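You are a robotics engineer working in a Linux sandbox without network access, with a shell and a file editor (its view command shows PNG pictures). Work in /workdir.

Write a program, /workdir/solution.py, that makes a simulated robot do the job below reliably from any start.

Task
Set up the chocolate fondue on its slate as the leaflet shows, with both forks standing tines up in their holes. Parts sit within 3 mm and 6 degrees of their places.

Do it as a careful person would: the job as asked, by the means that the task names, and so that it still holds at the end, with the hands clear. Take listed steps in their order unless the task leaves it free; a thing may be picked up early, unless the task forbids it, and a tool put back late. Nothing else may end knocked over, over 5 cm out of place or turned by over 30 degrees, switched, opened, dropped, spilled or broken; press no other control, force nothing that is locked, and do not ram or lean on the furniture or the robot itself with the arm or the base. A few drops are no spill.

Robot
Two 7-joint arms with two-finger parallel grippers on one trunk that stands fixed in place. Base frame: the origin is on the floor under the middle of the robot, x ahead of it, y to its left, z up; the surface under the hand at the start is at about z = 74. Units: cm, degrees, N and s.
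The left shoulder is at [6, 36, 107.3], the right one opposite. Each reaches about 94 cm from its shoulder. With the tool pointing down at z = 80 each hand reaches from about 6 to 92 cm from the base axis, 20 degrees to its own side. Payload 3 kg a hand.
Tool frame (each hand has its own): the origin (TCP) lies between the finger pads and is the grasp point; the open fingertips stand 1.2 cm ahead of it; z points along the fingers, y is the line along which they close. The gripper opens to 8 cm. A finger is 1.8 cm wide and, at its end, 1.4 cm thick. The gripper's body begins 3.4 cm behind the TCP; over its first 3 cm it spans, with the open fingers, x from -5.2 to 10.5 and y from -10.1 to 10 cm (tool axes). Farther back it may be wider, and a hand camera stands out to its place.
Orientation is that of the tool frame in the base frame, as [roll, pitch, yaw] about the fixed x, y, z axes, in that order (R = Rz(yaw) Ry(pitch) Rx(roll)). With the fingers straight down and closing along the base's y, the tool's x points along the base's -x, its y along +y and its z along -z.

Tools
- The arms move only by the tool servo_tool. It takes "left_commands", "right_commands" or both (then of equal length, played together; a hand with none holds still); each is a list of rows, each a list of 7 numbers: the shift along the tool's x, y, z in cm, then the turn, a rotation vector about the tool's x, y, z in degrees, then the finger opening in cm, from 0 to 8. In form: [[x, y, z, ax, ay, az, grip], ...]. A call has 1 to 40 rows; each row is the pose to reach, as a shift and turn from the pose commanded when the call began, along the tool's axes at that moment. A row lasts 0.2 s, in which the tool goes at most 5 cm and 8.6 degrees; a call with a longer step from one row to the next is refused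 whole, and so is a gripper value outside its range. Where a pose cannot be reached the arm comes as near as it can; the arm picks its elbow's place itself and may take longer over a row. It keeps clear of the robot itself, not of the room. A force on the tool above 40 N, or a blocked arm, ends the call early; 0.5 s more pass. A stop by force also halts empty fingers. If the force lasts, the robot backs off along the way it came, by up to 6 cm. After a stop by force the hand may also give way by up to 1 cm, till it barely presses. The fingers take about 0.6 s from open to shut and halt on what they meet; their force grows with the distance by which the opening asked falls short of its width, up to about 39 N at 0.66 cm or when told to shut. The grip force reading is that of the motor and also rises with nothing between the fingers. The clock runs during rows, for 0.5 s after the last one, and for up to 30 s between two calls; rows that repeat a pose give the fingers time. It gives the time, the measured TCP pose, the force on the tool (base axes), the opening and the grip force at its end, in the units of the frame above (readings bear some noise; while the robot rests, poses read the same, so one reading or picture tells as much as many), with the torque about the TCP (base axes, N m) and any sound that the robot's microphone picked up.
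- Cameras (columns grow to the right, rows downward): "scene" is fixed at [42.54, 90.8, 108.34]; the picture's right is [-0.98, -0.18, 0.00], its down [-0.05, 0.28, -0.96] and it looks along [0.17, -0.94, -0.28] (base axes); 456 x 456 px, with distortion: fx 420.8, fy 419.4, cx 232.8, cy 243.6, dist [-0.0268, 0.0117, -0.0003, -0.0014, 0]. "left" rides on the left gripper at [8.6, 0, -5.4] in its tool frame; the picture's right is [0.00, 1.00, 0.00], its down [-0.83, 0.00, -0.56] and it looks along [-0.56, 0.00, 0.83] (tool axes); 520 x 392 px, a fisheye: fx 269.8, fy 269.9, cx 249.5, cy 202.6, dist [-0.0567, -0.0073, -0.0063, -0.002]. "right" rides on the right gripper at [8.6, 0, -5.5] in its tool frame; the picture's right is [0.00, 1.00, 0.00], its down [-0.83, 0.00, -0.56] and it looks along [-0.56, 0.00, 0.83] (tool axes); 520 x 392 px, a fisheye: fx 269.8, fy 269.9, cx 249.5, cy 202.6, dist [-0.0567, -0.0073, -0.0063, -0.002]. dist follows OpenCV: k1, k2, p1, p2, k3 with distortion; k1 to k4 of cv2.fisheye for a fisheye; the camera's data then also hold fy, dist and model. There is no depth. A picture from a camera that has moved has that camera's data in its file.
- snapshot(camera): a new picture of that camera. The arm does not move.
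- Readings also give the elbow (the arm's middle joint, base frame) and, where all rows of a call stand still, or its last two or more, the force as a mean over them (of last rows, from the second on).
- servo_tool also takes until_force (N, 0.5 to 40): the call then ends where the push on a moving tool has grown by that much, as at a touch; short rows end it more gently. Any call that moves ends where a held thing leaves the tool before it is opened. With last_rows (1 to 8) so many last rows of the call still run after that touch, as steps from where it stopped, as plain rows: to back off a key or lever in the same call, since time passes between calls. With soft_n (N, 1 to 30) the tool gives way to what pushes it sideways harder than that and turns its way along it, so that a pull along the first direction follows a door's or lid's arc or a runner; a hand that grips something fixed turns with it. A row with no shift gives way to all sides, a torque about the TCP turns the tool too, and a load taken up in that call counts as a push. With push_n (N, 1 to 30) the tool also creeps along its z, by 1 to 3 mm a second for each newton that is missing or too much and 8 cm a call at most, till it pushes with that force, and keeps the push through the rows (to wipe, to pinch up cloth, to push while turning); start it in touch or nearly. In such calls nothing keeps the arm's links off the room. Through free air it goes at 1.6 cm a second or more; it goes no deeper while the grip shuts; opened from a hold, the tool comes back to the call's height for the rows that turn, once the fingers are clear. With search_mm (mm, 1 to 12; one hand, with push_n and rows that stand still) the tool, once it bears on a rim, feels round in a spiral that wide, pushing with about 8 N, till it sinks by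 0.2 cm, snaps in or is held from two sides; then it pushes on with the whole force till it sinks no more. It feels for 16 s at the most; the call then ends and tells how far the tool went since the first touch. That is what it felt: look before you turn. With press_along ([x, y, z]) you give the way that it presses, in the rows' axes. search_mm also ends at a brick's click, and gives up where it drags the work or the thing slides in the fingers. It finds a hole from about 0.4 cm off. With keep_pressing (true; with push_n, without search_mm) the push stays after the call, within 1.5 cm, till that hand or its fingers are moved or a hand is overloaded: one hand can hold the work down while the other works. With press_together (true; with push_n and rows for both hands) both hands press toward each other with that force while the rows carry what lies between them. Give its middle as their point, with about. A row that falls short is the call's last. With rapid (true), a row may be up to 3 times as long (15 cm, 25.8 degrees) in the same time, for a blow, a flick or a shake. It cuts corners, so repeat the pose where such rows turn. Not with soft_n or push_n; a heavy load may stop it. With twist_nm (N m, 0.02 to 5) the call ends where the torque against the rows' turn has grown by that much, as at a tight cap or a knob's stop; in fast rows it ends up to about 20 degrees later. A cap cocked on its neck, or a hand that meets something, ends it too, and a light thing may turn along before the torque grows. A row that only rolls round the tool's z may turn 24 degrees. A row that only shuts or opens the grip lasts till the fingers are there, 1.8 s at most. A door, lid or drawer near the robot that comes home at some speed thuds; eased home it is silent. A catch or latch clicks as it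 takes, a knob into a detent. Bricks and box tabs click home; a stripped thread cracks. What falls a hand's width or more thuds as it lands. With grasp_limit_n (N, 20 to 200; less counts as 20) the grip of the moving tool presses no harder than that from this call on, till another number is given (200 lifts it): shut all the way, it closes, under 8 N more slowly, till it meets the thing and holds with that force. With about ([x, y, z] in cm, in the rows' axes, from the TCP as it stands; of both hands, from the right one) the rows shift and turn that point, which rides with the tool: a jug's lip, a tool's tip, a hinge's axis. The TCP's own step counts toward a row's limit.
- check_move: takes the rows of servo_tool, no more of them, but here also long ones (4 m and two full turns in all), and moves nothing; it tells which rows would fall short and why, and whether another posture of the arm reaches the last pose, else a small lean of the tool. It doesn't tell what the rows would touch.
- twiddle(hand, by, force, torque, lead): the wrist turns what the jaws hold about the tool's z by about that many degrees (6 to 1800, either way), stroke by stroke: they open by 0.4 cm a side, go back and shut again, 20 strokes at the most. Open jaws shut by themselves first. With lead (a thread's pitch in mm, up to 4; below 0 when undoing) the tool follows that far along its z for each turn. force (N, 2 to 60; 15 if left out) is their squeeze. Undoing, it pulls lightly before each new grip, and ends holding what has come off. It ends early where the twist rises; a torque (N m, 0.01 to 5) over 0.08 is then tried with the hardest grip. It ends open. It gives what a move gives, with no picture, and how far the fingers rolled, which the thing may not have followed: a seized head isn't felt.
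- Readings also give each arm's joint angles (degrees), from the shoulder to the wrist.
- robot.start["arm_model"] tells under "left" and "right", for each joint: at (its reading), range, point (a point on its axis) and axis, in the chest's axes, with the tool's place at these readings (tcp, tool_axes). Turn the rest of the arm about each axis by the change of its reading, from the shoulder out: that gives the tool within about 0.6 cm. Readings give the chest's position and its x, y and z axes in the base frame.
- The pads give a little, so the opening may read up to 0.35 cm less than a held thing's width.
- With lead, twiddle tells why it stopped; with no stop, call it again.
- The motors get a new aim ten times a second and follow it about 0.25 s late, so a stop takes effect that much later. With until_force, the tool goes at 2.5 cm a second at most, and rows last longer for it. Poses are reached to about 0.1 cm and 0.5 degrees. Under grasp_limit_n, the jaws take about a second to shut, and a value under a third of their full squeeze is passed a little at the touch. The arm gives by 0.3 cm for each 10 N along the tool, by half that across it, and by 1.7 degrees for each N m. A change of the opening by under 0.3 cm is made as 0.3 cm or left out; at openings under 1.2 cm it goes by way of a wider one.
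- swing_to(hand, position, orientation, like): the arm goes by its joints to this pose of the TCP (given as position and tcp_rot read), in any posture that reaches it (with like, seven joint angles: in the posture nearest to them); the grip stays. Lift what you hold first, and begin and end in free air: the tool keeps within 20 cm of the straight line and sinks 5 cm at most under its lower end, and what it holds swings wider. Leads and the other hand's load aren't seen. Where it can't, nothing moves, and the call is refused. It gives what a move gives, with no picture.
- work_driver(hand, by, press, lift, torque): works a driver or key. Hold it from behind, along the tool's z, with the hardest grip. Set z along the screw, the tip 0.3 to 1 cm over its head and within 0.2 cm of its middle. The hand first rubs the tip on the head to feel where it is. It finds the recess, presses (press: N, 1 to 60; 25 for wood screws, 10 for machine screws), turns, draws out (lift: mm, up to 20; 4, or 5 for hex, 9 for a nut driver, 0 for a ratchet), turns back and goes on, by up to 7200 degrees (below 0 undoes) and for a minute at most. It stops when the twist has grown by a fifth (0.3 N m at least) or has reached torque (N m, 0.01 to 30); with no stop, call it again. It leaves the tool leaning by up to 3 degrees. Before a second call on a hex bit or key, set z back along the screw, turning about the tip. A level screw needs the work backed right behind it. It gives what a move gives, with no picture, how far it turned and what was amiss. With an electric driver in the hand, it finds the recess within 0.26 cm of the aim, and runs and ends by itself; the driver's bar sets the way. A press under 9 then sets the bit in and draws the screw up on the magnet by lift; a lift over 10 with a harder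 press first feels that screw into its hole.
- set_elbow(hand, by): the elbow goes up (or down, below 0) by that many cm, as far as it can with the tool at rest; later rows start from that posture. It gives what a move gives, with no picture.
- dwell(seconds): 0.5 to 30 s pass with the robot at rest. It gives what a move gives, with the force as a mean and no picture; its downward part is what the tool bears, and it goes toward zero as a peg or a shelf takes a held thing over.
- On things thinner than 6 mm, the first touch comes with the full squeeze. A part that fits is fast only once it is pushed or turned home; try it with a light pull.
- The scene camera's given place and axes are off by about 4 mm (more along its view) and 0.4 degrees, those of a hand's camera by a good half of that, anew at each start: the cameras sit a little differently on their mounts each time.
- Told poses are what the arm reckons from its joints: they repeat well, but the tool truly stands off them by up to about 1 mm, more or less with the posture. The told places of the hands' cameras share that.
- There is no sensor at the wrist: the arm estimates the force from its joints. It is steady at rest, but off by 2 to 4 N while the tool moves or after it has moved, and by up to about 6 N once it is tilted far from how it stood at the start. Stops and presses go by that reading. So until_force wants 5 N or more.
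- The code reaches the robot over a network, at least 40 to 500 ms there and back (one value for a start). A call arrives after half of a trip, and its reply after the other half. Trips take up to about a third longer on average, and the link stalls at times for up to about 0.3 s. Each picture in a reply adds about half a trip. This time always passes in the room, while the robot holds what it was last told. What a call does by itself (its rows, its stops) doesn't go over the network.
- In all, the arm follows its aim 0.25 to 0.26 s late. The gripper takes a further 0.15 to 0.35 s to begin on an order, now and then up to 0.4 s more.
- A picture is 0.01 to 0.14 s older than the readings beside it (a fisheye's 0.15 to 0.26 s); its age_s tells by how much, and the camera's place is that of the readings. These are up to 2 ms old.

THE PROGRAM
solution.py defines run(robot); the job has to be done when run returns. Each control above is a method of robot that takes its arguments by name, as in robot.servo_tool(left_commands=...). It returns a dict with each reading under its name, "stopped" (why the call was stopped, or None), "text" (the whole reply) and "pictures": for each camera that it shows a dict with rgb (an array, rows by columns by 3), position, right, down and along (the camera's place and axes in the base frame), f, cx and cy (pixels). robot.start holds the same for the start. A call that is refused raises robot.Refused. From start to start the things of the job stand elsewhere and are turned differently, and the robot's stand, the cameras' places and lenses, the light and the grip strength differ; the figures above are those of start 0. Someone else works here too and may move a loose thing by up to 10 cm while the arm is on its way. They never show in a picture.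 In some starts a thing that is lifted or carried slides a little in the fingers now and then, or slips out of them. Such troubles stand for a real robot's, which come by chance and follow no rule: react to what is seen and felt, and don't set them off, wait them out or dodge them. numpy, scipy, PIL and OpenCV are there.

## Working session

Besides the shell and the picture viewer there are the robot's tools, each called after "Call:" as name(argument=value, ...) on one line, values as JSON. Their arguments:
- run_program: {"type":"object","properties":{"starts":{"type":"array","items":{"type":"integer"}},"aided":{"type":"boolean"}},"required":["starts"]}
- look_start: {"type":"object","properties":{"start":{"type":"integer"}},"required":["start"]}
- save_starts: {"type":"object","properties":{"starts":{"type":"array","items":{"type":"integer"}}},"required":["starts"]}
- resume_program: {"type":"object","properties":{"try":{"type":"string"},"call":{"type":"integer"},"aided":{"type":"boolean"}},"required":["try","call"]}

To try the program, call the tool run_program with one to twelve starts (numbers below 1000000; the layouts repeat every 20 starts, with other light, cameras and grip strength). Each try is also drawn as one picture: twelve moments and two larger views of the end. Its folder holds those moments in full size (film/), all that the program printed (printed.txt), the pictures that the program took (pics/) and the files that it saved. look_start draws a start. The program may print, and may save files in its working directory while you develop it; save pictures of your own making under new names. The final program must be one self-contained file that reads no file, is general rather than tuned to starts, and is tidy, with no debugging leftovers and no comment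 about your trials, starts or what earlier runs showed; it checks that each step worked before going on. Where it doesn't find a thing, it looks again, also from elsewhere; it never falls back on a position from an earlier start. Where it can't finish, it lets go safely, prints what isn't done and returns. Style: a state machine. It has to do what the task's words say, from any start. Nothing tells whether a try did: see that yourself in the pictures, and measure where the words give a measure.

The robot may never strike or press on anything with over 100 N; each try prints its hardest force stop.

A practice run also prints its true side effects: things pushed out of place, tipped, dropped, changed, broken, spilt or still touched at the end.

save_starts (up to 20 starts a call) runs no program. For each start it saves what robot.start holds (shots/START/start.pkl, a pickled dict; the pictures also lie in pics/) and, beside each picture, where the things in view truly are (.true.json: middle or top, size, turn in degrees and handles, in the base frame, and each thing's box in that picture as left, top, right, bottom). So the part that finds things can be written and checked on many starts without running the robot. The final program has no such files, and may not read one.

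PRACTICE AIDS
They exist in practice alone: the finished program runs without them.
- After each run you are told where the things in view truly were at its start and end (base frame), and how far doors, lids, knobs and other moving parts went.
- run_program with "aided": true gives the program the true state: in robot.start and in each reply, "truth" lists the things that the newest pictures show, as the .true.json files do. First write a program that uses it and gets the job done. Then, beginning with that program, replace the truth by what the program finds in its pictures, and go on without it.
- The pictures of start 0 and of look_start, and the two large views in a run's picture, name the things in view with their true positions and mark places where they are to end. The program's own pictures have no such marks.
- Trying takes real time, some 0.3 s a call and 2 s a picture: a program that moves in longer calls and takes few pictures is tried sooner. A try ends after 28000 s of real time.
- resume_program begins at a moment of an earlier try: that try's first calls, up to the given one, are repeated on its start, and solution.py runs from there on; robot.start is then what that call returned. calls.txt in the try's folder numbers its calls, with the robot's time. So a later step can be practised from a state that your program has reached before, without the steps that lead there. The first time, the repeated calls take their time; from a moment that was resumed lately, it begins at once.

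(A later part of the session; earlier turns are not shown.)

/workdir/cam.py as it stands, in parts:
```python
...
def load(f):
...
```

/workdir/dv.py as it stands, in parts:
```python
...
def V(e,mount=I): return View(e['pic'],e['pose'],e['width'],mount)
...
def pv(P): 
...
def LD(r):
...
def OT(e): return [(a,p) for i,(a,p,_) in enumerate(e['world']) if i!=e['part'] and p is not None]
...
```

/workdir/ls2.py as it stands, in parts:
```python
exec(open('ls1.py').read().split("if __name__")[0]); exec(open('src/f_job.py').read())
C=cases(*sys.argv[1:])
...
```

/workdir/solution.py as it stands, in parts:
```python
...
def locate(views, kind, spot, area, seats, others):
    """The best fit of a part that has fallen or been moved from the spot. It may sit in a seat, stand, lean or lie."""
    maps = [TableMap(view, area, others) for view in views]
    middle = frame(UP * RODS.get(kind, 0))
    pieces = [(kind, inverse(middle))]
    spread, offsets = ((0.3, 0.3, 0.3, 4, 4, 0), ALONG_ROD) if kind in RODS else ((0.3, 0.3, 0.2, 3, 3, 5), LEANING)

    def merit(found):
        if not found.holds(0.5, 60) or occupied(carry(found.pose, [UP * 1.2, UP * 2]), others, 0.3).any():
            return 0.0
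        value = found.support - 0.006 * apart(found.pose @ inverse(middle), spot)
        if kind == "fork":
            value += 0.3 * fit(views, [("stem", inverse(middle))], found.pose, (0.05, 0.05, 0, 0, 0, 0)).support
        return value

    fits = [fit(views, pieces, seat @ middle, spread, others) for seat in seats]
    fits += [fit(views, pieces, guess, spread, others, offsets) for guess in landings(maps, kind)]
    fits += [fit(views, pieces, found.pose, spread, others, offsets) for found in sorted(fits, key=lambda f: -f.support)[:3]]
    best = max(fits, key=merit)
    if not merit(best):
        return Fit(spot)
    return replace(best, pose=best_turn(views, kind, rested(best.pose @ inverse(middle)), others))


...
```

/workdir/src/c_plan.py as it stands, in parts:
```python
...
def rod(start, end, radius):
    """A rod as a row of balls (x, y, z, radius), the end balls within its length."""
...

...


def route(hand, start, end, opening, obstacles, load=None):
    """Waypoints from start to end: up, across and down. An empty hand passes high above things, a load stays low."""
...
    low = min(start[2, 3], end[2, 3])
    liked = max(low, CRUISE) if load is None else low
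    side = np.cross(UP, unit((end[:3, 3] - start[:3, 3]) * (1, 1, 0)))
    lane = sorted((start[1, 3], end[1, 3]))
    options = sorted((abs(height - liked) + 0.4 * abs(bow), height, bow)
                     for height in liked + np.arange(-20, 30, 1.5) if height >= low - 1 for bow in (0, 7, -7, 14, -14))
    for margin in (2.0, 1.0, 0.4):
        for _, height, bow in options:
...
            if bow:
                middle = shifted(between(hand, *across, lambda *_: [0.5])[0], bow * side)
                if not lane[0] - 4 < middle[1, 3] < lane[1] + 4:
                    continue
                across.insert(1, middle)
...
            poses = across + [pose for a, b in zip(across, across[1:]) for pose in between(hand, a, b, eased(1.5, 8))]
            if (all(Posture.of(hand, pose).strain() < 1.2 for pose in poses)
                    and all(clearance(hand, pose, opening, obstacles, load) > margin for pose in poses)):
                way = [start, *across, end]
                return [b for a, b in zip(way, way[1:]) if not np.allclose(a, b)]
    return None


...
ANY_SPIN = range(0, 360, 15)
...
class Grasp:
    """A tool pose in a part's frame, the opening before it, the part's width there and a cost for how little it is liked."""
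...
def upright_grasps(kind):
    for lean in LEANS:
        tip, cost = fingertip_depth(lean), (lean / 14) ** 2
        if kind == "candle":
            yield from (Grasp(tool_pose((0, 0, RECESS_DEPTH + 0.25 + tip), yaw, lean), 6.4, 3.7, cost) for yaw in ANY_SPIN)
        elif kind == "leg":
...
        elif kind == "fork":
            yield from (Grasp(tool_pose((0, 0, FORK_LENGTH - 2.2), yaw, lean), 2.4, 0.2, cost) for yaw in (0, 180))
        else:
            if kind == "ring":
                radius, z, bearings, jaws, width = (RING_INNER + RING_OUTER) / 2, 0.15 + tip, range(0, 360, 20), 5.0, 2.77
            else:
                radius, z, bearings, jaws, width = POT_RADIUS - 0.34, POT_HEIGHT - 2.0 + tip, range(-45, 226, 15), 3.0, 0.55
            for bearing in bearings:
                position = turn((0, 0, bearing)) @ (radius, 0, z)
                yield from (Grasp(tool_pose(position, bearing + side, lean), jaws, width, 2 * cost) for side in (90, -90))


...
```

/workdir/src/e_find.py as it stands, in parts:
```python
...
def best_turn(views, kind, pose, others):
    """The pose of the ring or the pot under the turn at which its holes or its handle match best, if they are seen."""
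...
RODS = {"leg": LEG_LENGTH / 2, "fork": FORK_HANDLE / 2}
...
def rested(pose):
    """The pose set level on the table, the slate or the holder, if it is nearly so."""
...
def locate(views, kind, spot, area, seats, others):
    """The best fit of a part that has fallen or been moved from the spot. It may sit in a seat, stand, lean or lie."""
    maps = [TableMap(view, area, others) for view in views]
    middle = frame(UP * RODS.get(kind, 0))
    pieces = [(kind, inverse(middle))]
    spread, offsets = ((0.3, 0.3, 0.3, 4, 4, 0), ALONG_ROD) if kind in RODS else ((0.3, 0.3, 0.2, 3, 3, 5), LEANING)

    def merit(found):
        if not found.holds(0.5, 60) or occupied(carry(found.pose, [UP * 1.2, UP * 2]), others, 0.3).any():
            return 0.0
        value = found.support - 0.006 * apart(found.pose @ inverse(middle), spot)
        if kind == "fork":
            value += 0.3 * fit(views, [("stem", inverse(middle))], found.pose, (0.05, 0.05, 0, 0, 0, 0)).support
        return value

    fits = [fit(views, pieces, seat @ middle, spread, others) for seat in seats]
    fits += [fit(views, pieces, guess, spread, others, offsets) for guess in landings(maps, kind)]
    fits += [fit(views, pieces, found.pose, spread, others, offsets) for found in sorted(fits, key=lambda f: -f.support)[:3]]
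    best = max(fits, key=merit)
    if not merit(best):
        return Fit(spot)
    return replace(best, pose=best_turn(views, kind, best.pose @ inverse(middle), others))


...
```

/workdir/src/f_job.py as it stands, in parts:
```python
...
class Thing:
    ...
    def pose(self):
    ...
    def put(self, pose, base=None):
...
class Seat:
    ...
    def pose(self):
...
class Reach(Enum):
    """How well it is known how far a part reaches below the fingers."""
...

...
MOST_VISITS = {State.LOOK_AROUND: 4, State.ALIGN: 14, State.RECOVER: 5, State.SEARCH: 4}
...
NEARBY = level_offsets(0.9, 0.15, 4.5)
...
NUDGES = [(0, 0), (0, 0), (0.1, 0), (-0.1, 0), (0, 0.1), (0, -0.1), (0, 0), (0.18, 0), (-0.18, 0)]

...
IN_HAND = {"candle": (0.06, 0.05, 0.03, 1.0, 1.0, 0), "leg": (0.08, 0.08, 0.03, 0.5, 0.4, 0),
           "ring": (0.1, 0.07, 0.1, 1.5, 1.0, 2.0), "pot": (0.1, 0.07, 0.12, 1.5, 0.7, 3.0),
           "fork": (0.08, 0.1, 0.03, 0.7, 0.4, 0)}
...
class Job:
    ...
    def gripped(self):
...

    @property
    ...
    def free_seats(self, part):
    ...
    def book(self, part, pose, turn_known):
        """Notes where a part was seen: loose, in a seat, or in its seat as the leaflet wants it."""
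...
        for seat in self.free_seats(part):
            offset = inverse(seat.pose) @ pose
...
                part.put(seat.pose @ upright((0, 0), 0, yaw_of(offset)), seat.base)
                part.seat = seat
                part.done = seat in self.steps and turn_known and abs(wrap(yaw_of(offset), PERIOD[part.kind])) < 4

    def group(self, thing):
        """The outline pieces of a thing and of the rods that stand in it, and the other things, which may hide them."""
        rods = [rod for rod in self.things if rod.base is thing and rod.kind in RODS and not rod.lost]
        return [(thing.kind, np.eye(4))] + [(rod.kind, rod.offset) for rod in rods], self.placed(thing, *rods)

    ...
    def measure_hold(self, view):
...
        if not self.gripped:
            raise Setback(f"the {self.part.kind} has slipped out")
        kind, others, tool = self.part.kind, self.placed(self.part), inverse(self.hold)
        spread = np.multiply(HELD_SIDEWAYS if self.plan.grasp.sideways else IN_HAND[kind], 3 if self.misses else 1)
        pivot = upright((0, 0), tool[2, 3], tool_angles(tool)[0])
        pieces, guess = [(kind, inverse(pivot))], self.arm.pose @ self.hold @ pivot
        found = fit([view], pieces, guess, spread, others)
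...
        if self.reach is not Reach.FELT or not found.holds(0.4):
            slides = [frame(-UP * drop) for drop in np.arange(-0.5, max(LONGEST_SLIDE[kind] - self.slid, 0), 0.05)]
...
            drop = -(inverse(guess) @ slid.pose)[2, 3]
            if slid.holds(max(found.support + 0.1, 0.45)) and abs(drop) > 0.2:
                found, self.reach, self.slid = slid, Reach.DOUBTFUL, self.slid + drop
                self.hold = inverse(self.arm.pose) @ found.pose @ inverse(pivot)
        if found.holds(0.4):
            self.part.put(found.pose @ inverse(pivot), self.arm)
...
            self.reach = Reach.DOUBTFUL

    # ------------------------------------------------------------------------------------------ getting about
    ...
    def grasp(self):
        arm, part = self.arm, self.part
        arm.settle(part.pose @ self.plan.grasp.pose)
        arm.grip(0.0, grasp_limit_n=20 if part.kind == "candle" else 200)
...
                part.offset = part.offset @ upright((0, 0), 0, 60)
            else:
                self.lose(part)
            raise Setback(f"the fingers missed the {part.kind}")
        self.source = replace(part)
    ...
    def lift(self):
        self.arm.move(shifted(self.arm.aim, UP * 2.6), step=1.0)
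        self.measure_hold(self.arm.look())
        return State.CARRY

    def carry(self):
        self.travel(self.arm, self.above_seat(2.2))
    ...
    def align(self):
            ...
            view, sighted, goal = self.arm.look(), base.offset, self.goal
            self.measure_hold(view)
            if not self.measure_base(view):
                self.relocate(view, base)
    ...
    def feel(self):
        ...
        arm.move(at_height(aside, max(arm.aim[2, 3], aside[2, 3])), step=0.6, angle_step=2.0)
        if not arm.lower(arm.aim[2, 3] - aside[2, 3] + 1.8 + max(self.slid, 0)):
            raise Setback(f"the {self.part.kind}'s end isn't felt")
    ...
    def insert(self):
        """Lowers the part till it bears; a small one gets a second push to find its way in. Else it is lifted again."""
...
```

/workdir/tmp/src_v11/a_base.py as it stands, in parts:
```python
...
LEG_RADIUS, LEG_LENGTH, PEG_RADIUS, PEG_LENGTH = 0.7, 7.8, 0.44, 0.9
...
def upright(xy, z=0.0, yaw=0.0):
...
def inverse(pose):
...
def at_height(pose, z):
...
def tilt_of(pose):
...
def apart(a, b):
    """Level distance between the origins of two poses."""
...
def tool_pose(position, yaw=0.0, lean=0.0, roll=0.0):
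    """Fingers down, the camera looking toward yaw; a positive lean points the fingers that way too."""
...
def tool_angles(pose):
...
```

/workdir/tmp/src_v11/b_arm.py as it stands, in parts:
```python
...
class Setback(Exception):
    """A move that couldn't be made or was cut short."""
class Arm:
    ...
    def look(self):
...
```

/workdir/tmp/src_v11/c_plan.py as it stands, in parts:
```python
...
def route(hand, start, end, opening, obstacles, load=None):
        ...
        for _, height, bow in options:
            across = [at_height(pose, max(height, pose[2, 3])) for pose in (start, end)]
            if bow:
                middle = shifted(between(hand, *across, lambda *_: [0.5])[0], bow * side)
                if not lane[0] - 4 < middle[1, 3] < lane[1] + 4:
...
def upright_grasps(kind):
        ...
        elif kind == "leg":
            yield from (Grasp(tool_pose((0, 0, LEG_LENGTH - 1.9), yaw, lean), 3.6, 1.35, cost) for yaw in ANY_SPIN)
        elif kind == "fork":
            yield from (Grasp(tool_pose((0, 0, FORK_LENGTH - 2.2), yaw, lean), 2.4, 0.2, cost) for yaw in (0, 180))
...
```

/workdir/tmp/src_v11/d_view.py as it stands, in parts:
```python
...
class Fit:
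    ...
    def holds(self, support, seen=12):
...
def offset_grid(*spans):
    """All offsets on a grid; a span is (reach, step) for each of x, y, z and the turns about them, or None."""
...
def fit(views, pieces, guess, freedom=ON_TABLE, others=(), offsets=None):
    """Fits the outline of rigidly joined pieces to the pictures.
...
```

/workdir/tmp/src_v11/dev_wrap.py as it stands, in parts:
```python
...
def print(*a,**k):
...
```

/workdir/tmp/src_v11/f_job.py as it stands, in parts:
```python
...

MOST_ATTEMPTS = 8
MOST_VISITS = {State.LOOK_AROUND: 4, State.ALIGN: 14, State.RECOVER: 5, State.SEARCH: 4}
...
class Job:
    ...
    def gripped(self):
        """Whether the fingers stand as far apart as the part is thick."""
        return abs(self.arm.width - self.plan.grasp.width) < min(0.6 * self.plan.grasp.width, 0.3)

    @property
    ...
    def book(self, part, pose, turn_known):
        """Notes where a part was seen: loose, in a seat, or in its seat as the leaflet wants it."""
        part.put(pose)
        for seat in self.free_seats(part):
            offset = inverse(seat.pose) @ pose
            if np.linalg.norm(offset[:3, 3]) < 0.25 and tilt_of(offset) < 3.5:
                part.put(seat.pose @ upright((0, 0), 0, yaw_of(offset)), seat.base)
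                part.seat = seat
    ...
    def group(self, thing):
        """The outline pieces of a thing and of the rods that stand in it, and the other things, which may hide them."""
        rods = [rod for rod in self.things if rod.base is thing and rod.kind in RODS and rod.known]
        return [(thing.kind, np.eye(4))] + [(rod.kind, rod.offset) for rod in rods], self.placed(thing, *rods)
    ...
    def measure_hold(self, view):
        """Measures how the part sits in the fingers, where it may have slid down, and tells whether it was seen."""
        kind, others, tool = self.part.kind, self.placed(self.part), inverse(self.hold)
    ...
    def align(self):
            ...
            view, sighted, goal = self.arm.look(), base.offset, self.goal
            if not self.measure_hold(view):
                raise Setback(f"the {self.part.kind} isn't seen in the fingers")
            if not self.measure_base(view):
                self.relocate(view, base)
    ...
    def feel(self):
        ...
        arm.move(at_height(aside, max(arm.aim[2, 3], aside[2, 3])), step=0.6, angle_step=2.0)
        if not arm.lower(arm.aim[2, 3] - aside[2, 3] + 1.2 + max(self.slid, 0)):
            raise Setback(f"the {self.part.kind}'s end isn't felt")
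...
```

View /workdir/tmp/a.png

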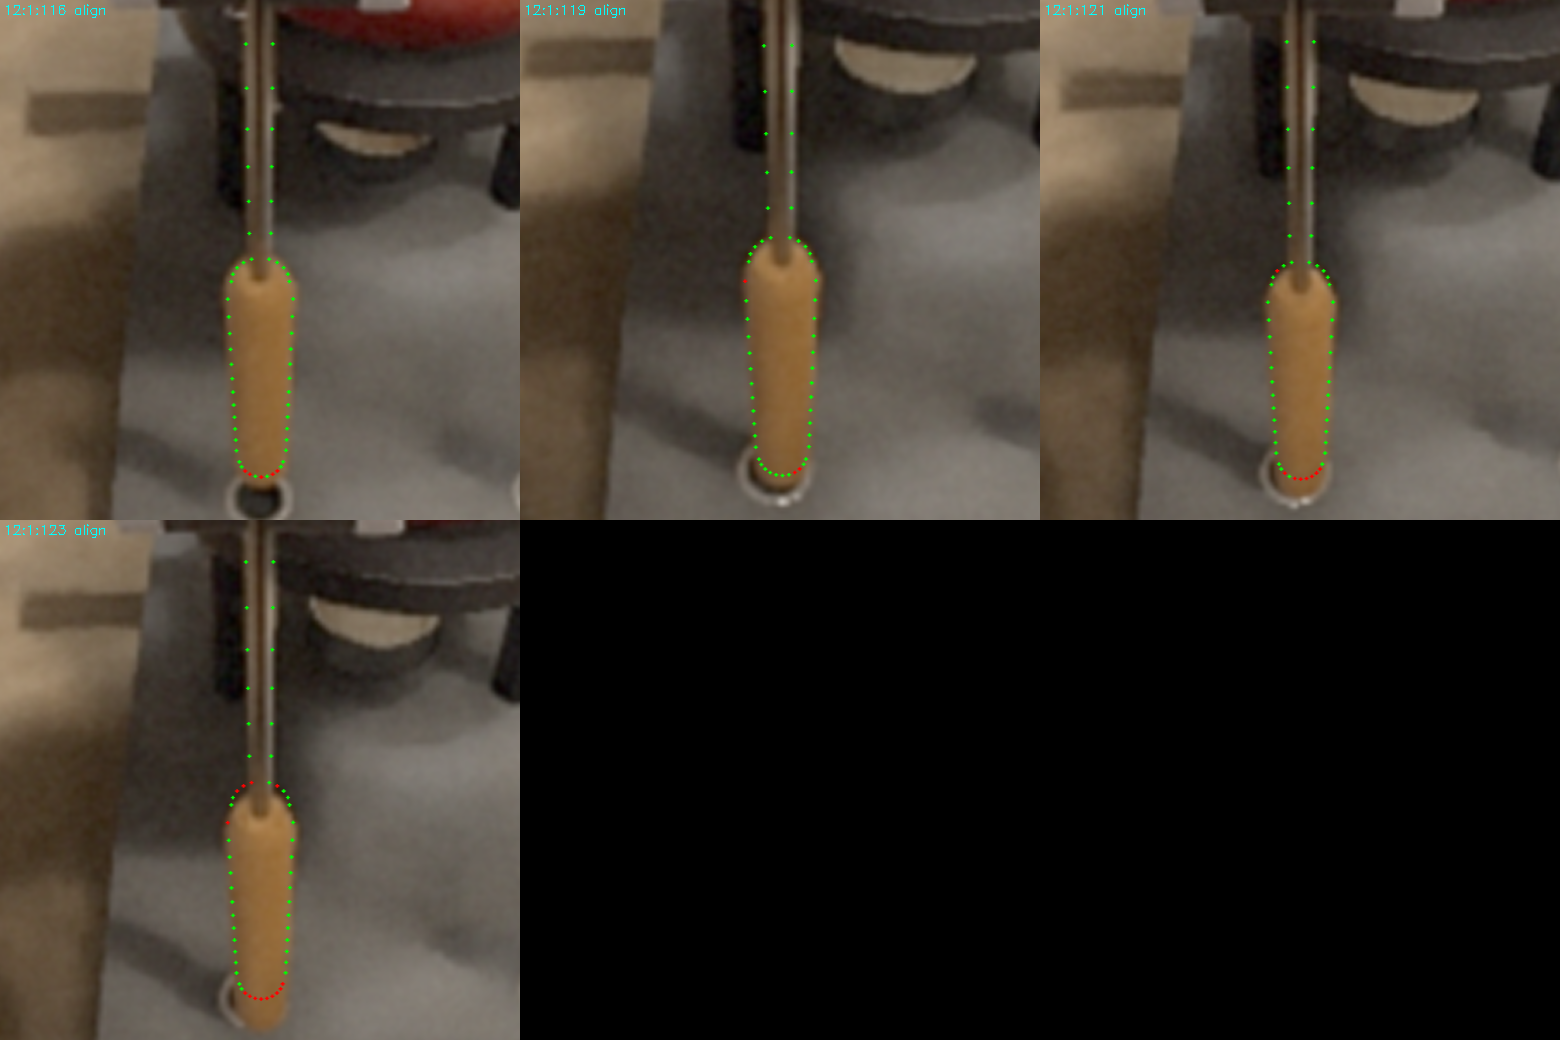

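```bash
cd /workdir && python - <<'P'
def sub(p,*pairs):
    s=open(p).read()
    for a,b in pairs:
        assert s.count(a)==1,(p,a,s.count(a)); s=s.replace(a,b)
    open(p,'w').write(s)
sub('src/e_find.py',('best_turn(views, kind, rested(best.pose @ inverse(middle)), others)','best_turn(views, kind, best.pose @ inverse(middle), others)'))
sub('src/c_plan.py',
('''def route(hand, start, end, opening, obstacles, load=None):
    """Waypoints from start to end: up, across and down. An empty hand passes high above things, a load stays low."""
''','''def plumb(pose):
    """The tool pose with the fingers straight down, if they lean far over."""
    yaw, lean, _ = tool_angles(pose)
    return tool_pose(pose[:3, 3], yaw) if abs(lean) > 35 else pose


def route(hand, start, end, opening, obstacles, load=None):
    """Waypoints from start to end: up, across and down. An empty hand passes high above things, a load stays low."""
    tilts = abs(tool_angles(start)[1] - tool_angles(end)[1]) > 35
'''),
('''            across = [at_height(pose, max(height, pose[2, 3])) for pose in (start, end)]
            if bow:
''','''            first, last = (at_height(pose, max(height, pose[2, 3])) for pose in (start, end))
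            across = [plumb(first), plumb(last)] if tilts else [first, last]
            if bow:
'''),
('''                across.insert(1, middle)
''','''                across.insert(1, middle)
            across = [first, *across, last]
'''),
('''            yield from (Grasp(tool_pose((0, 0, LEG_LENGTH - 1.9), yaw, lean), 3.6, 1.35, cost) for yaw in ANY_SPIN)
''','''            yield from (Grasp(tool_pose((0, 0, LEG_LENGTH - depth), yaw, lean), 3.6, 1.35, cost + 4 * (2.5 - depth))
                        for depth in (2.5, 1.9) for yaw in ANY_SPIN)
'''))
sub('src/f_job.py',
('rod.kind in RODS and rod.known]','rod.kind in RODS and not rod.lost]'),
('''        part.put(pose)
        for seat in self.free_seats(part):
            offset = inverse(seat.pose) @ pose
            if np.linalg.norm(offset[:3, 3]) < 0.25 and tilt_of(offset) < 3.5:
''','''        part.put(rested(pose))
        for seat in self.free_seats(part):
            offset = inverse(seat.pose) @ pose
            if apart(seat.pose, pose) < 0.25 and -0.9 < offset[2, 3] < 0.25 and tilt_of(offset) < 3.5:
'''),
('''        """Whether the fingers stand as far apart as the part is thick."""
        return abs(self.arm.width - self.plan.grasp.width) < min(0.6 * self.plan.grasp.width, 0.3)
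''','''        """Whether the shut fingers have something between them."""
        return self.arm.width > 0.08
'''),
('''        if not self.gripped:
            if self.by_tines and arm.width > self.plan.grasp.width:
''','''        if abs(arm.width - self.plan.grasp.width) > min(0.6 * self.plan.grasp.width, 0.3):
            if self.by_tines and self.gripped:
'''),
('''where it may have slid down, and tells whether it was seen."""''','''where it may have slid down or swung."""'''),
('''        found = fit([view], pieces, guess, spread, others)
        if self.reach''','''        found = fit([view], pieces, guess, spread, others)
        if self.misses or not found.holds(0.6):
            found = max(found, fit([view], pieces, guess, spread, others, SWINGS), key=lambda f: f.support)
        if self.reach'''),
('''            self.part.put(found.pose @ inverse(pivot), self.arm)
        return found.holds(0.4)
''','''            self.part.put(found.pose @ inverse(pivot), self.arm)
        elif self.reach is Reach.AS_GRASPED:
            self.reach = Reach.DOUBTFUL
'''),
('''        """Measures how the part sits in the fingers, where it may have slid down or swung."""
''','''        """Measures how the part sits in the fingers, where it may have slid down or swung."""
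        if not self.gripped:
            raise Setback(f"the {self.part.kind} has slipped out")
'''),
('''        self.measure_hold(self.arm.look())
        if not self.gripped:
            raise Setback(f"the {self.part.kind} has slipped out")
''','''        self.measure_hold(self.arm.look())
'''),
('''            if not self.measure_hold(view):
                raise Setback(f"the {self.part.kind} isn't seen in the fingers")
''','''            self.measure_hold(view)
'''),
('aside[2, 3] + 1.2 + max','aside[2, 3] + 1.8 + max'),
('NUDGES = [','SWINGS = offset_grid(None, None, None, None, (8, 0.4), None)\nNUDGES = ['),
('MOST_ATTEMPTS = 8','MOST_ATTEMPTS = 10'))
P
grep -n "slipped\|left the tool" -r runs/0*/dev.txt | head; python - <<'P'
exec(open('/workdir/dv.py').read().replace("f'src/","f'/workdir/src/"))
exec(open('/workdir/src/f_job.py').read())
L=LD((12,1))
for k in (113,115,116,119,121,123):
    e=L[k]; v=V(e,e['mount']); tool=inverse(e['hold']); pivot=upright((0,0),tool[2,3],tool_angles(tool)[0])
    pieces,guess=[('fork',inverse(pivot))],e['pose']@e['hold']@pivot
    T=[t for t in (e['truth']['things'] if isinstance(e['truth'],dict) else e['truth']) if t['name'].endswith('fork')]
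    for off in (None,SWINGS):
        f=fit([v],pieces,guess,np.multiply(IN_HAND['fork'],3),OT(e),off); c=carry(f.pose@inverse(pivot),(0,0,8.1))
        t=min(T,key=lambda t:np.linalg.norm(t['centre']-c))
        print(k,round(f.support,2),pv(inverse(guess)@f.pose),'err',(t['centre']-c)@e['pose'][:3,:3],t['tilt'])
import glob
print(sorted(round(e['width'],2) for d in glob.glob('/workdir/runs/01[012]*/log.pkl') for e in pickle.load(open(d,'rb')) if e['width']<.4))
P
```

```text
runs/009_start112/dev.txt:52:    STOP stopped in row 13 (left hand): the held thing left the tool; the commanded pose is now the measured one
runs/009_start112/dev.txt:53:    SETBACK stopped in row 13 (left hand): the held thing left the tool; the commanded pose is now the measured one
runs/009_start112/dev.txt:57:Not done: leg 1, leg 2, leg 3, ring, pot, fork 1, fork 2 (stopped in row 13 (left hand): the held thing left the tool; the commanded pose is now the measured one).
runs/009_start113/dev.txt:133:    STOP stopped in row 5 (left hand): the held thing left the tool; the commanded pose is now the measured one
runs/009_start113/dev.txt:134:    SETBACK stopped in row 5 (left hand): the held thing left the tool; the commanded pose is now the measured one
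runs/009_start115/dev.txt:141:    STOP stopped in row 1 (right hand): the held thing left the tool; the commanded pose is now the measured one
runs/009_start115/dev.txt:142:    SETBACK stopped in row 1 (right hand): the held thing left the tool; the commanded pose is now the measured one
runs/010_start114/dev.txt:52:    STOP stopped in row 4 (right hand): the held thing left the tool; the commanded pose is now the measured one
runs/010_start114/dev.txt:53:    SETBACK stopped in row 4 (right hand): the held thing left the tool; the commanded pose is now the measured one
runs/011_start3/dev.txt:104:    SETBACK the leg has slipped out
113 1.0 [-0.07  0.02  0.   -0.15  0.5  -0.  ] err [ 0.    0.04 -0.03] 1
113 1.0 [-0.05  0.02  0.   -0.15  0.6   0.  ] err [ 0.01  0.04 -0.03] 1
115 0.92 [-0.02 -0.02  0.01 -0.06  0.81  0.  ] err [ 0.13  0.15 -0.45] 1
115 0.95 [-0.02 -0.02  0.01 -0.03  0.94  0.  ] err [ 0.11  0.15 -0.45] 1
116 1.0 [-0.01 -0.06  0.03  0.1   1.3  -0.  ] err [ 0.18  0.07 -0.5 ] 0
116 1.0 [ 0.03 -0.06  0.02  0.09  1.52 -0.  ] err [ 0.2   0.07 -0.5 ] 0
119 0.79 [-0.29  0.   -0.02 -0.03  1.45 -0.  ] err [ 0.08  0.09 -0.05] 1
119 0.91 [ 0.13 -0.02  0.03  0.17  5.64 -0.01] err [0.1  0.09 0.02] 1
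121 0.81 [-0.42 -0.   -0.03 -0.09  1.49 -0.  ] err [-0.02  0.09 -0.03] 3
121 0.9 [-0.01 -0.04  0.01  0.23  5.59 -0.01] err [0.   0.1  0.04] 3
123 0.78 [-0.49 -0.02 -0.03  0.07  2.15  0.  ] err [ 0.07  0.08 -0.06] 4
123 0.97 [ 0.02 -0.02  0.01  0.05  7.14 -0.  ] err [0.12 0.08 0.01] 4
[0.18, 0.18, 0.18, 0.18, 0.18, 0.18, 0.19, 0.19, 0.19, 0.19, 0.19, 0.19, 0.19, 0.19, 0.19, 0.19, 0.19, 0.2, 0.2, 0.2, 0.2, 0.2, 0.2, 0.2, 0.2, 0.2, 0.2, 0.2, 0.2, 0.2, 0.2, 0.2, 0.2, 0.2, 0.2, 0.2, 0.2, 0.2, 0.2, 0.2, 0.2, 0.2, 0.2, 0.2, 0.2, 0.2, 0.2, 0.2, 0.21, 0.21, 0.21, 0.21, 0.21, 0.21, 0.21, 0.21, 0.21, 0.21, 0.21, 0.21, 0.21, 0.21, 0.21, 0.21, 0.21, 0.21, 0.21, 0.21, 0.21, 0.21, 0.21, 0.21, 0.21, 0.21, 0.21, 0.21, 0.21, 0.21, 0.21, 0.21, 0.21, 0.21, 0.22, 0.22, 0.22, 0.22, 0.38, 0.38, 0.38, 0.38, 0.38, 0.38, 0.38, 0.38, 0.38, 0.39, 0.39, 0.39, 0.39, 0.39, 0.39, 0.39, 0.39, 0.39, 0.39, 0.39, 0.39]
```

```bash
cd /workdir && sed -i 's/^DROP=.*/DROP=dict(leg=.35,fork=.5,candle=.3,ring=.4,pot=.3)/' src/dev_wrap.py && ./build.sh dev && sed -n '/def measure_hold/,/getting about/p' src/f_job.py
```

```text
    def measure_hold(self, view):
        """Measures how the part sits in the fingers, where it may have slid down or swung."""
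        if not self.gripped:
            raise Setback(f"the {self.part.kind} has slipped out")
        kind, others, tool = self.part.kind, self.placed(self.part), inverse(self.hold)
        spread = np.multiply(HELD_SIDEWAYS if self.plan.grasp.sideways else IN_HAND[kind], 3 if self.misses else 1)
        pivot = upright((0, 0), tool[2, 3], tool_angles(tool)[0])
        pieces, guess = [(kind, inverse(pivot))], self.arm.pose @ self.hold @ pivot
        found = fit([view], pieces, guess, spread, others)
        if self.misses or not found.holds(0.6):
            found = max(found, fit([view], pieces, guess, spread, others, SWINGS), key=lambda f: f.support)
        if self.reach is not Reach.FELT or not found.holds(0.4):
            slides = [frame(-UP * drop) for drop in np.arange(-0.5, max(LONGEST_SLIDE[kind] - self.slid, 0), 0.05)]
            slid = fit([view], pieces, guess, spread + (0, 0, 0.3, 0, 0, 0), others, np.array(slides))
            drop = -(inverse(guess) @ slid.pose)[2, 3]
            if slid.holds(max(found.support + 0.1, 0.45)) and abs(drop) > 0.2:
                found, self.reach, self.slid = slid, Reach.DOUBTFUL, self.slid + drop
                self.hold = inverse(self.arm.pose) @ found.pose @ inverse(pivot)
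        if found.holds(0.4):
            self.part.put(found.pose @ inverse(pivot), self.arm)
        elif self.reach is Reach.AS_GRASPED:
            self.reach = Reach.DOUBTFUL

    # ------------------------------------------------------------------------------------------ getting about
```

Call:
run_program(starts=[0,4,8,9,10,11,12,13], aided=true)

```text
start 0: the program ran to its end; ended at 540 s after 212 calls; force stops 4, the hardest at 57 N; side effects: fondue leg on the floor; picture: runs/014_start0/film.png
truly, at the start (base frame, cm): fondue slate middle [69.2, 9.4, 75.0], turned -32.0 degrees; warmer leg middle [60.9, -7.2, 79.6], turned -75.0 degrees; warmer leg middle [62.3, -12.6, 79.6], turned -75.0 degrees; warmer leg middle [56.3, -11.3, 79.6], turned -75.0 degrees; fondue fork middle [66.3, -5.8, 83.3], turned -75.0 degrees; fondue fork middle [67.7, -11.3, 83.3], turned -75.0 degrees; warmer candle middle [47.4, 6.8, 74.9], turned 64.0 degrees; warmer ring middle [51.9, 32.3, 74.5], turned -15.0 degrees; fondue pot middle [70.8, 29.6, 76.9], turned 97.0 degrees; grooved post middle [66.0, -37.4, 82.1], turned 90.0 degrees; grooved post middle [71.0, -33.4, 82.1], turned 180.0 degrees; fork holder middle [61.6, -9.9, 75.3], turned -75.0 degrees; grooved post middle [76.0, -37.4, 82.1], turned 90.0 degrees; grooved post middle [81.0, -33.4, 82.1], turned 90.0 degrees; post holder middle [73.5, -35.4, 75.2], turned -90.0 degrees; lamp roof middle [83.5, -22.2, 77.3], turned -92.0 degrees
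truly, at the end (base frame, cm): fondue slate middle [69.2, 9.4, 75.0], turned -32.0 degrees; warmer leg middle [70.3, 13.3, 79.0], turned -82.0 degrees; warmer leg middle [24.8, 14.0, 0.7], turned 53.0 degrees; warmer leg middle [66.1, 6.6, 79.0], turned 52.0 degrees; fondue fork middle [66.3, -5.8, 83.3], turned -76.0 degrees; fondue fork middle [67.7, -11.2, 83.3], turned -76.0 degrees; warmer candle middle [66.3, 11.2, 76.3], turned 57.0 degrees; warmer ring middle [51.9, 32.3, 74.5], turned -15.0 degrees; fondue pot middle [70.8, 29.6, 76.9], turned 97.0 degrees; grooved post middle [66.0, -37.4, 82.1], turned 90.0 degrees; grooved post middle [71.0, -33.4, 82.1], turned 180.0 degrees; chimney cap middle [63.3, -46.8, 75.0], turned -90.0 degrees; grooved post middle [76.0, -37.4, 82.1], turned 90.0 degrees
truly, parts that move: lower right cabinet door turns from 0 (shut) to 95 (open) degrees: 0 at the start, 0 to 0 on the way, -0 at the end; upper right cabinet door turns from 0 (shut) to 95 (open) degrees: 0 at the start, 0 to 0 on the way, -0 at the end
Not done: leg 2, ring, pot, fork 1, fork 2 (stopped in row 4 (left hand): the force on the tool passed its limit at 57 N (the readings are from after

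start 4: the program ran to its end; ended at 586 s after 291 calls; force stops 0; side effects: none; picture: runs/014_start4/film.png
truly, at the start (base frame, cm): fondue slate middle [72.2, -1.1, 75.0], turned -7.0 degrees; warmer leg middle [57.3, -16.3, 79.6], turned -88.0 degrees; warmer leg middle [57.5, -21.9, 79.6], turned -88.0 degrees; warmer leg middle [51.9, -19.3, 79.6], turned -88.0 degrees; fondue fork middle [62.8, -16.0, 83.3], turned -88.0 degrees; fondue fork middle [63.0, -21.6, 83.3], turned -88.0 degrees; warmer candle middle [55.6, -2.5, 74.9], turned 71.0 degrees; warmer ring middle [53.7, 26.2, 74.5], turned -52.0 degrees; fondue pot middle [72.3, 18.0, 76.9], turned 171.0 degrees; fork holder middle [57.4, -19.1, 75.3], turned -88.0 degrees; grooved post middle [66.0, -42.4, 82.1], turned 90.0 degrees; grooved post middle [71.0, -38.4, 82.1], turned 180.0 degrees; grooved post middle [76.0, -42.4, 82.1], turned 90.0 degrees; grooved post middle [81.0, -38.4, 82.1], turned 90.0 degrees; post holder middle [73.5, -40.4, 75.2], turned -90.0 degrees
truly, at the end (base frame, cm): fondue slate middle [72.2, -1.1, 75.0], turned -7.0 degrees; warmer leg middle [64.2, -0.1, 79.0], turned 38.0 degrees; warmer leg middle [70.5, -4.9, 79.0], turned 117.0 degrees; warmer leg middle [71.5, 3.0, 79.0], turned 33.0 degrees; fondue fork middle [80.9, 1.4, 82.7], turned -7.0 degrees; fondue fork middle [80.0, -5.5, 82.7], turned 173.0 degrees; warmer candle middle [68.8, -0.7, 76.3], turned 50.0 degrees; warmer ring middle [68.8, -0.7, 82.5], turned -127.0 degrees; fondue pot middle [68.6, -3.3, 85.2], turned -7.0 degrees; grooved post middle [66.0, -42.4, 82.1], turned 90.0 degrees; fork holder middle [57.3, -19.1, 75.3], turned -88.0 degrees; grooved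 post middle [71.0, -38.4, 82.1], turned 180.0 degrees; chimney cap middle [63.3, -51.8, 75.0], turned -90.0 degrees
The fondue is set up.

start 8: the program ran to its end; ended at 369 s after 136 calls; force stops 0; side effects: fondue leg on the floor; picture: runs/014_start8/film.png
truly, at the start (base frame, cm): fondue slate middle [74.0, 5.0, 75.0], turned -158.0 degrees; warmer leg middle [60.5, -12.5, 79.6], turned -113.0 degrees; warmer leg middle [58.4, -17.7, 79.6], turned -113.0 degrees; warmer leg middle [54.4, -13.0, 79.6], turned -113.0 degrees; fondue fork middle [65.6, -14.7, 83.3], turned -113.0 degrees; fondue fork middle [63.4, -19.8, 83.3], turned -113.0 degrees; warmer candle middle [82.6, 22.1, 74.9], turned 119.0 degrees; warmer ring middle [50.9, 11.6, 74.5], turned 158.0 degrees; fondue pot middle [65.5, 29.3, 76.9], turned -76.0 degrees; fork holder middle [59.4, -15.1, 75.3], turned -113.0 degrees; grooved post middle [71.0, -37.4, 82.1], turned 90.0 degrees; grooved post middle [76.0, -33.4, 82.1], turned 180.0 degrees; grooved post middle [81.0, -37.4, 82.1], turned 90.0 degrees; post holder middle [78.5, -35.4, 75.2], turned -90.0 degrees; chimney cap middle [68.3, -46.8, 75.0], turned -90.0 degrees; grooved post middle [86.0, -33.4, 82.1], turned 90.0 degrees
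truly, at the end (base frame, cm): fondue slate middle [74.0, 5.0, 75.0], turned -158.0 degrees; warmer leg middle [31.2, -1.1, 0.7], turned 18.0 degrees; warmer leg middle [58.4, -17.7, 79.6], turned -113.0 degrees; warmer leg middle [76.7, 1.8, 79.0], turned -114.0 degrees; fondue fork middle [65.6, -14.7, 83.3], turned -113.0 degrees; fondue fork middle [63.4, -19.8, 83.3], turned -113.0 degrees; warmer candle middle [77.3, 6.4, 76.3], turned 144.0 degrees; warmer ring middle [50.9, 11.6, 74.5], turned 158.0 degrees; fondue pot middle [65.5, 29.3, 76.9], turned -76.0 degrees; grooved post middle [71.0, -37.4, 82.1], turned 90.0 degrees; fork holder middle [59.4, -15.1, 75.3], turned -113.0 degrees; grooved post middle [76.0, -33.4, 82.1], turned 180.0 degrees; chimney cap middle [68.3, -46.8, 75.0], turned -90.0 degrees
Not done: leg 2, leg 3, ring, pot, fork 1, fork 2 (not found: leg).

start 9: the program ran to its end; ended at 393 s after 174 calls; force stops 0; side effects: none; picture: runs/014_start9/film.png
truly, at the start (base frame, cm): fondue slate middle [62.9, 2.3, 75.0], turned -92.0 degrees; warmer leg middle [62.6, -13.8, 79.6], turned -86.0 degrees; warmer leg middle [63.0, -19.4, 79.6], turned -86.0 degrees; warmer leg middle [57.3, -17.0, 79.6], turned -86.0 degrees; fondue fork middle [68.1, -13.5, 83.3], turned -86.0 degrees; fondue fork middle [68.5, -19.0, 83.3], turned -86.0 degrees; warmer candle middle [75.9, 9.3, 74.9], turned 48.0 degrees; warmer ring middle [50.5, 22.8, 74.5], turned 138.0 degrees; fondue pot middle [70.8, 25.1, 76.9], turned 136.0 degrees; grooved post middle [66.0, -42.4, 82.1], turned 90.0 degrees; grooved post middle [71.0, -38.4, 82.1], turned 180.0 degrees; fork holder middle [62.8, -16.6, 75.3], turned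 -86.0 degrees; grooved post middle [76.0, -42.4, 82.1], turned 90.0 degrees; grooved post middle [81.0, -38.4, 82.1], turned 90.0 degrees; post holder middle [73.5, -40.4, 75.2], turned -90.0 degrees; chimney cap middle [63.3, -51.8, 75.0], turned -90.0 degrees
truly, at the end (base frame, cm): fondue slate middle [62.9, 2.3, 75.0], turned -92.0 degrees; warmer leg middle [62.7, -0.8, 76.7], turned -3.0 degrees; warmer leg middle [58.9, 3.6, 79.0], turned -173.0 degrees; warmer leg middle [66.9, 3.3, 79.0], turned -32.0 degrees; fondue fork middle [68.1, -13.4, 83.3], turned -86.0 degrees; fondue fork middle [68.4, -19.0, 83.3], turned -86.0 degrees; warmer candle middle [63.1, 5.8, 76.3], turned 11.0 degrees; warmer ring middle [50.5, 22.8, 74.5], turned 138.0 degrees; fondue pot middle [70.8, 25.1, 76.9], turned 136.0 degrees; grooved post middle [66.0, -42.4, 82.1], turned 90.0 degrees; grooved post middle [71.0, -38.4, 82.1], turned 180.0 degrees; chimney cap middle [63.3, -51.8, 75.0], turned -90.0 degrees; fork holder middle [62.8, -16.6, 75.3], turned -86.0 degrees; grooved post middle [76.0, -42.4, 82.1], turned 90.0 degrees
Not done: leg 2, ring, pot, fork 1, fork 2 (no hand can get at the leg).

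start 10: the program ran to its end; ended at 656 s after 315 calls; force stops 0; side effects: none; picture: runs/014_start10/film.png
truly, at the start (base frame, cm): fondue slate middle [71.9, 1.0, 75.0], turned 179.0 degrees; warmer leg middle [75.8, -11.4, 79.6], turned -86.0 degrees; warmer leg middle [76.1, -17.0, 79.6], turned -86.0 degrees; warmer leg middle [70.5, -14.5, 79.6], turned -86.0 degrees; fondue fork middle [81.3, -11.0, 83.3], turned -86.0 degrees; fondue fork middle [81.6, -16.6, 83.3], turned -86.0 degrees; warmer candle middle [54.3, 0.9, 74.9], turned -166.0 degrees; warmer ring middle [54.0, 18.3, 74.5], turned 99.0 degrees; fondue pot middle [72.6, 16.7, 76.9], turned -93.0 degrees; fork holder middle [76.0, -14.2, 75.3], turned -86.0 degrees; grooved post middle [76.0, -43.4, 82.1], turned 180.0 degrees; grooved post middle [71.0, -47.4, 82.1], turned 90.0 degrees
truly, at the end (base frame, cm): fondue slate middle [71.9, 1.0, 75.0], turned 179.0 degrees; warmer leg middle [80.0, 0.9, 79.0], turned 14.0 degrees; warmer leg middle [73.2, 5.0, 79.0], turned -91.0 degrees; warmer leg middle [73.0, -3.0, 79.0], turned -16.0 degrees; fondue fork middle [63.7, 4.6, 82.7], turned 179.0 degrees; fondue fork middle [63.6, -2.4, 82.7], turned 179.0 degrees; warmer candle middle [75.4, 1.0, 76.3], turned 66.0 degrees; warmer ring middle [75.4, 0.9, 82.5], turned 60.0 degrees; fondue pot middle [75.4, 3.6, 85.2], turned 179.0 degrees; grooved post middle [71.0, -47.4, 82.1], turned 90.0 degrees
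The fondue is set up.

start 11: the program ran to its end; ended at 618 s after 287 calls; force stops 0; side effects: none; picture: runs/014_start11/film.png
truly, at the start (base frame, cm): fondue slate middle [68.7, -2.4, 75.0], turned 26.0 degrees; warmer leg middle [55.7, -27.6, 79.6], turned -69.0 degrees; warmer leg middle [57.7, -32.8, 79.6], turned -69.0 degrees; warmer leg middle [51.5, -32.1, 79.6], turned -69.0 degrees; fondue fork middle [60.8, -25.6, 83.3], turned -69.0 degrees; fondue fork middle [62.8, -30.8, 83.3], turned -69.0 degrees; warmer candle middle [48.1, -5.4, 74.9], turned 1.0 degrees; warmer ring middle [48.1, 10.0, 74.5], turned -5.0 degrees; fondue pot middle [75.1, 16.7, 76.9], turned 89.0 degrees; fork holder middle [56.7, -30.2, 75.3], turned -69.0 degrees; grooved post middle [66.0, -52.4, 82.1], turned 90.0 degrees; grooved post middle [71.0, -48.4, 82.1], turned 180.0 degrees; grooved post middle [76.0, -52.4, 82.1], turned 90.0 degrees; grooved post middle [81.0, -48.4, 82.1], turned 90.0 degrees; post holder middle [73.5, -50.4, 75.2], turned -90.0 degrees; chimney cap middle [63.3, -61.8, 75.0], turned -90.0 degrees
truly, at the end (base frame, cm): fondue slate middle [68.7, -2.3, 75.0], turned 26.0 degrees; warmer leg middle [69.4, -6.5, 79.0], turned 123.0 degrees; warmer leg middle [61.4, -5.9, 79.0], turned -24.0 degrees; warmer leg middle [65.9, 0.7, 79.0], turned -34.0 degrees; fondue fork middle [74.7, 4.4, 82.7], turned -155.0 degrees; fondue fork middle [81.4, -12.2, 75.5], turned -148.0 degrees; warmer candle middle [65.5, -3.8, 76.3], turned 26.0 degrees; warmer ring middle [65.6, -3.9, 82.5], turned -94.0 degrees; fondue pot middle [66.8, -6.2, 85.2], turned 26.0 degrees; fork holder middle [56.7, -30.2, 75.3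], turned -69.0 degrees; grooved post middle [66.0, -52.4, 82.1], turned 90.0 degrees; grooved post middle [71.0, -48.4, 82.1], turned 180.0 degrees
Not done: fork 2 (no hand can get at the fork).

start 12: the program ran to its end; ended at 633 s after 317 calls; force stops 0; side effects: none; picture: runs/014_start12/film.png
truly, at the start (base frame, cm): fondue slate middle [73.4, 14.0, 75.0], turned 175.0 degrees; warmer leg middle [61.2, -8.1, 79.6], turned -101.0 degrees; warmer leg middle [60.1, -13.6, 79.6], turned -101.0 degrees; warmer leg middle [55.3, -9.8, 79.6], turned -101.0 degrees; fondue fork middle [66.6, -9.1, 83.3], turned -101.0 degrees; fondue fork middle [65.5, -14.6, 83.3], turned -101.0 degrees; warmer candle middle [57.1, -0.2, 74.9], turned 55.0 degrees; warmer ring middle [53.0, 25.1, 74.5], turned -86.0 degrees; fondue pot middle [73.4, 35.1, 76.9], turned 121.0 degrees; grooved post middle [71.0, -32.4, 82.1], turned 90.0 degrees; fork holder middle [60.7, -10.8, 75.3], turned -101.0 degrees; grooved post middle [76.0, -28.4, 82.1], turned 180.0 degrees; grooved post middle [81.0, -32.4, 82.1], turned 90.0 degrees; grooved post middle [86.0, -28.4, 82.1], turned 90.0 degrees; post holder middle [78.5, -30.4, 75.2], turned -90.0 degrees; chimney cap middle [68.3, -41.8, 75.0], turned -90.0 degrees
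truly, at the end (base frame, cm): fondue slate middle [73.4, 14.0, 75.0], turned 175.0 degrees; warmer leg middle [81.4, 13.3, 79.0], turned -65.0 degrees; warmer leg middle [74.9, 17.9, 79.0], turned -170.0 degrees; warmer leg middle [74.2, 10.0, 79.0], turned -126.0 degrees; fondue fork middle [64.7, 11.3, 82.7], turned -5.0 degrees; fondue fork middle [65.4, 18.3, 82.7], turned -6.0 degrees; warmer candle middle [76.9, 13.7, 76.3], turned 129.0 degrees; warmer ring middle [76.9, 13.7, 82.5], turned 175.0 degrees; fondue pot middle [77.1, 16.3, 85.2], turned 175.0 degrees; grooved post middle [71.0, -32.4, 82.1], turned 90.0 degrees; chimney cap middle [68.3, -41.8, 75.0], turned -90.0 degrees; grooved post middle [76.0, -28.4, 82.1], turned 180.0 degrees
The fondue is set up.

start 13: the program ran to its end; ended at 722 s after 323 calls; force stops 0; side effects: none; picture: runs/014_start13/film.png
truly, at the start (base frame, cm): fondue slate middle [60.6, 11.6, 75.0], turned -25.0 degrees; warmer leg middle [65.2, -5.0, 79.6], turned -96.0 degrees; warmer leg middle [64.6, -10.5, 79.6], turned -96.0 degrees; warmer leg middle [59.4, -7.2, 79.6], turned -96.0 degrees; fondue fork middle [70.7, -5.6, 83.3], turned -96.0 degrees; fondue fork middle [70.0, -11.2, 83.3], turned -96.0 degrees; warmer candle middle [43.7, 7.3, 74.9], turned -5.0 degrees; warmer ring middle [51.9, 34.0, 74.5], turned 25.0 degrees; fondue pot middle [72.8, 32.8, 76.9], turned 96.0 degrees; grooved post middle [71.0, -28.4, 82.1], turned 180.0 degrees; grooved post middle [66.0, -32.4, 82.1], turned 90.0 degrees; grooved post middle [76.0, -32.4, 82.1], turned 90.0 degrees; grooved post middle [81.0, -28.4, 82.1], turned 90.0 degrees; post holder middle [73.5, -30.4, 75.2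], turned -90.0 degrees; fork holder middle [64.9, -7.8, 75.3], turned -96.0 degrees; lamp roof middle [83.5, -17.2, 77.3], turned -92.0 degrees
truly, at the end (base frame, cm): fondue slate middle [60.6, 11.6, 75.0], turned -25.0 degrees; warmer leg middle [53.2, 15.0, 79.0], turned 155.0 degrees; warmer leg middle [57.8, 8.5, 79.0], turned 157.0 degrees; warmer leg middle [61.2, 15.7, 79.0], turned -25.0 degrees; fondue fork middle [69.6, 11.2, 82.7], turned 154.0 degrees; fondue fork middle [79.9, 0.1, 74.5], turned 151.0 degrees; warmer candle middle [57.4, 13.0, 76.3], turned 2.0 degrees; warmer ring middle [57.3, 13.1, 82.5], turned -25.0 degrees; fondue pot middle [56.0, 10.9, 85.2], turned -32.0 degrees; grooved post middle [66.0, -32.4, 82.1], turned 90.0 degrees; chimney cap middle [63.3, -41.8, 75.0], turned -90.0 degrees; grooved post middle [71.0, -28.4, 82.1], turned 180.0 degrees; grooved post middle [76.0, -32.4, 82.1], turned 90.0 degrees
Not done: fork 2 (no hand can get at the fork).
```

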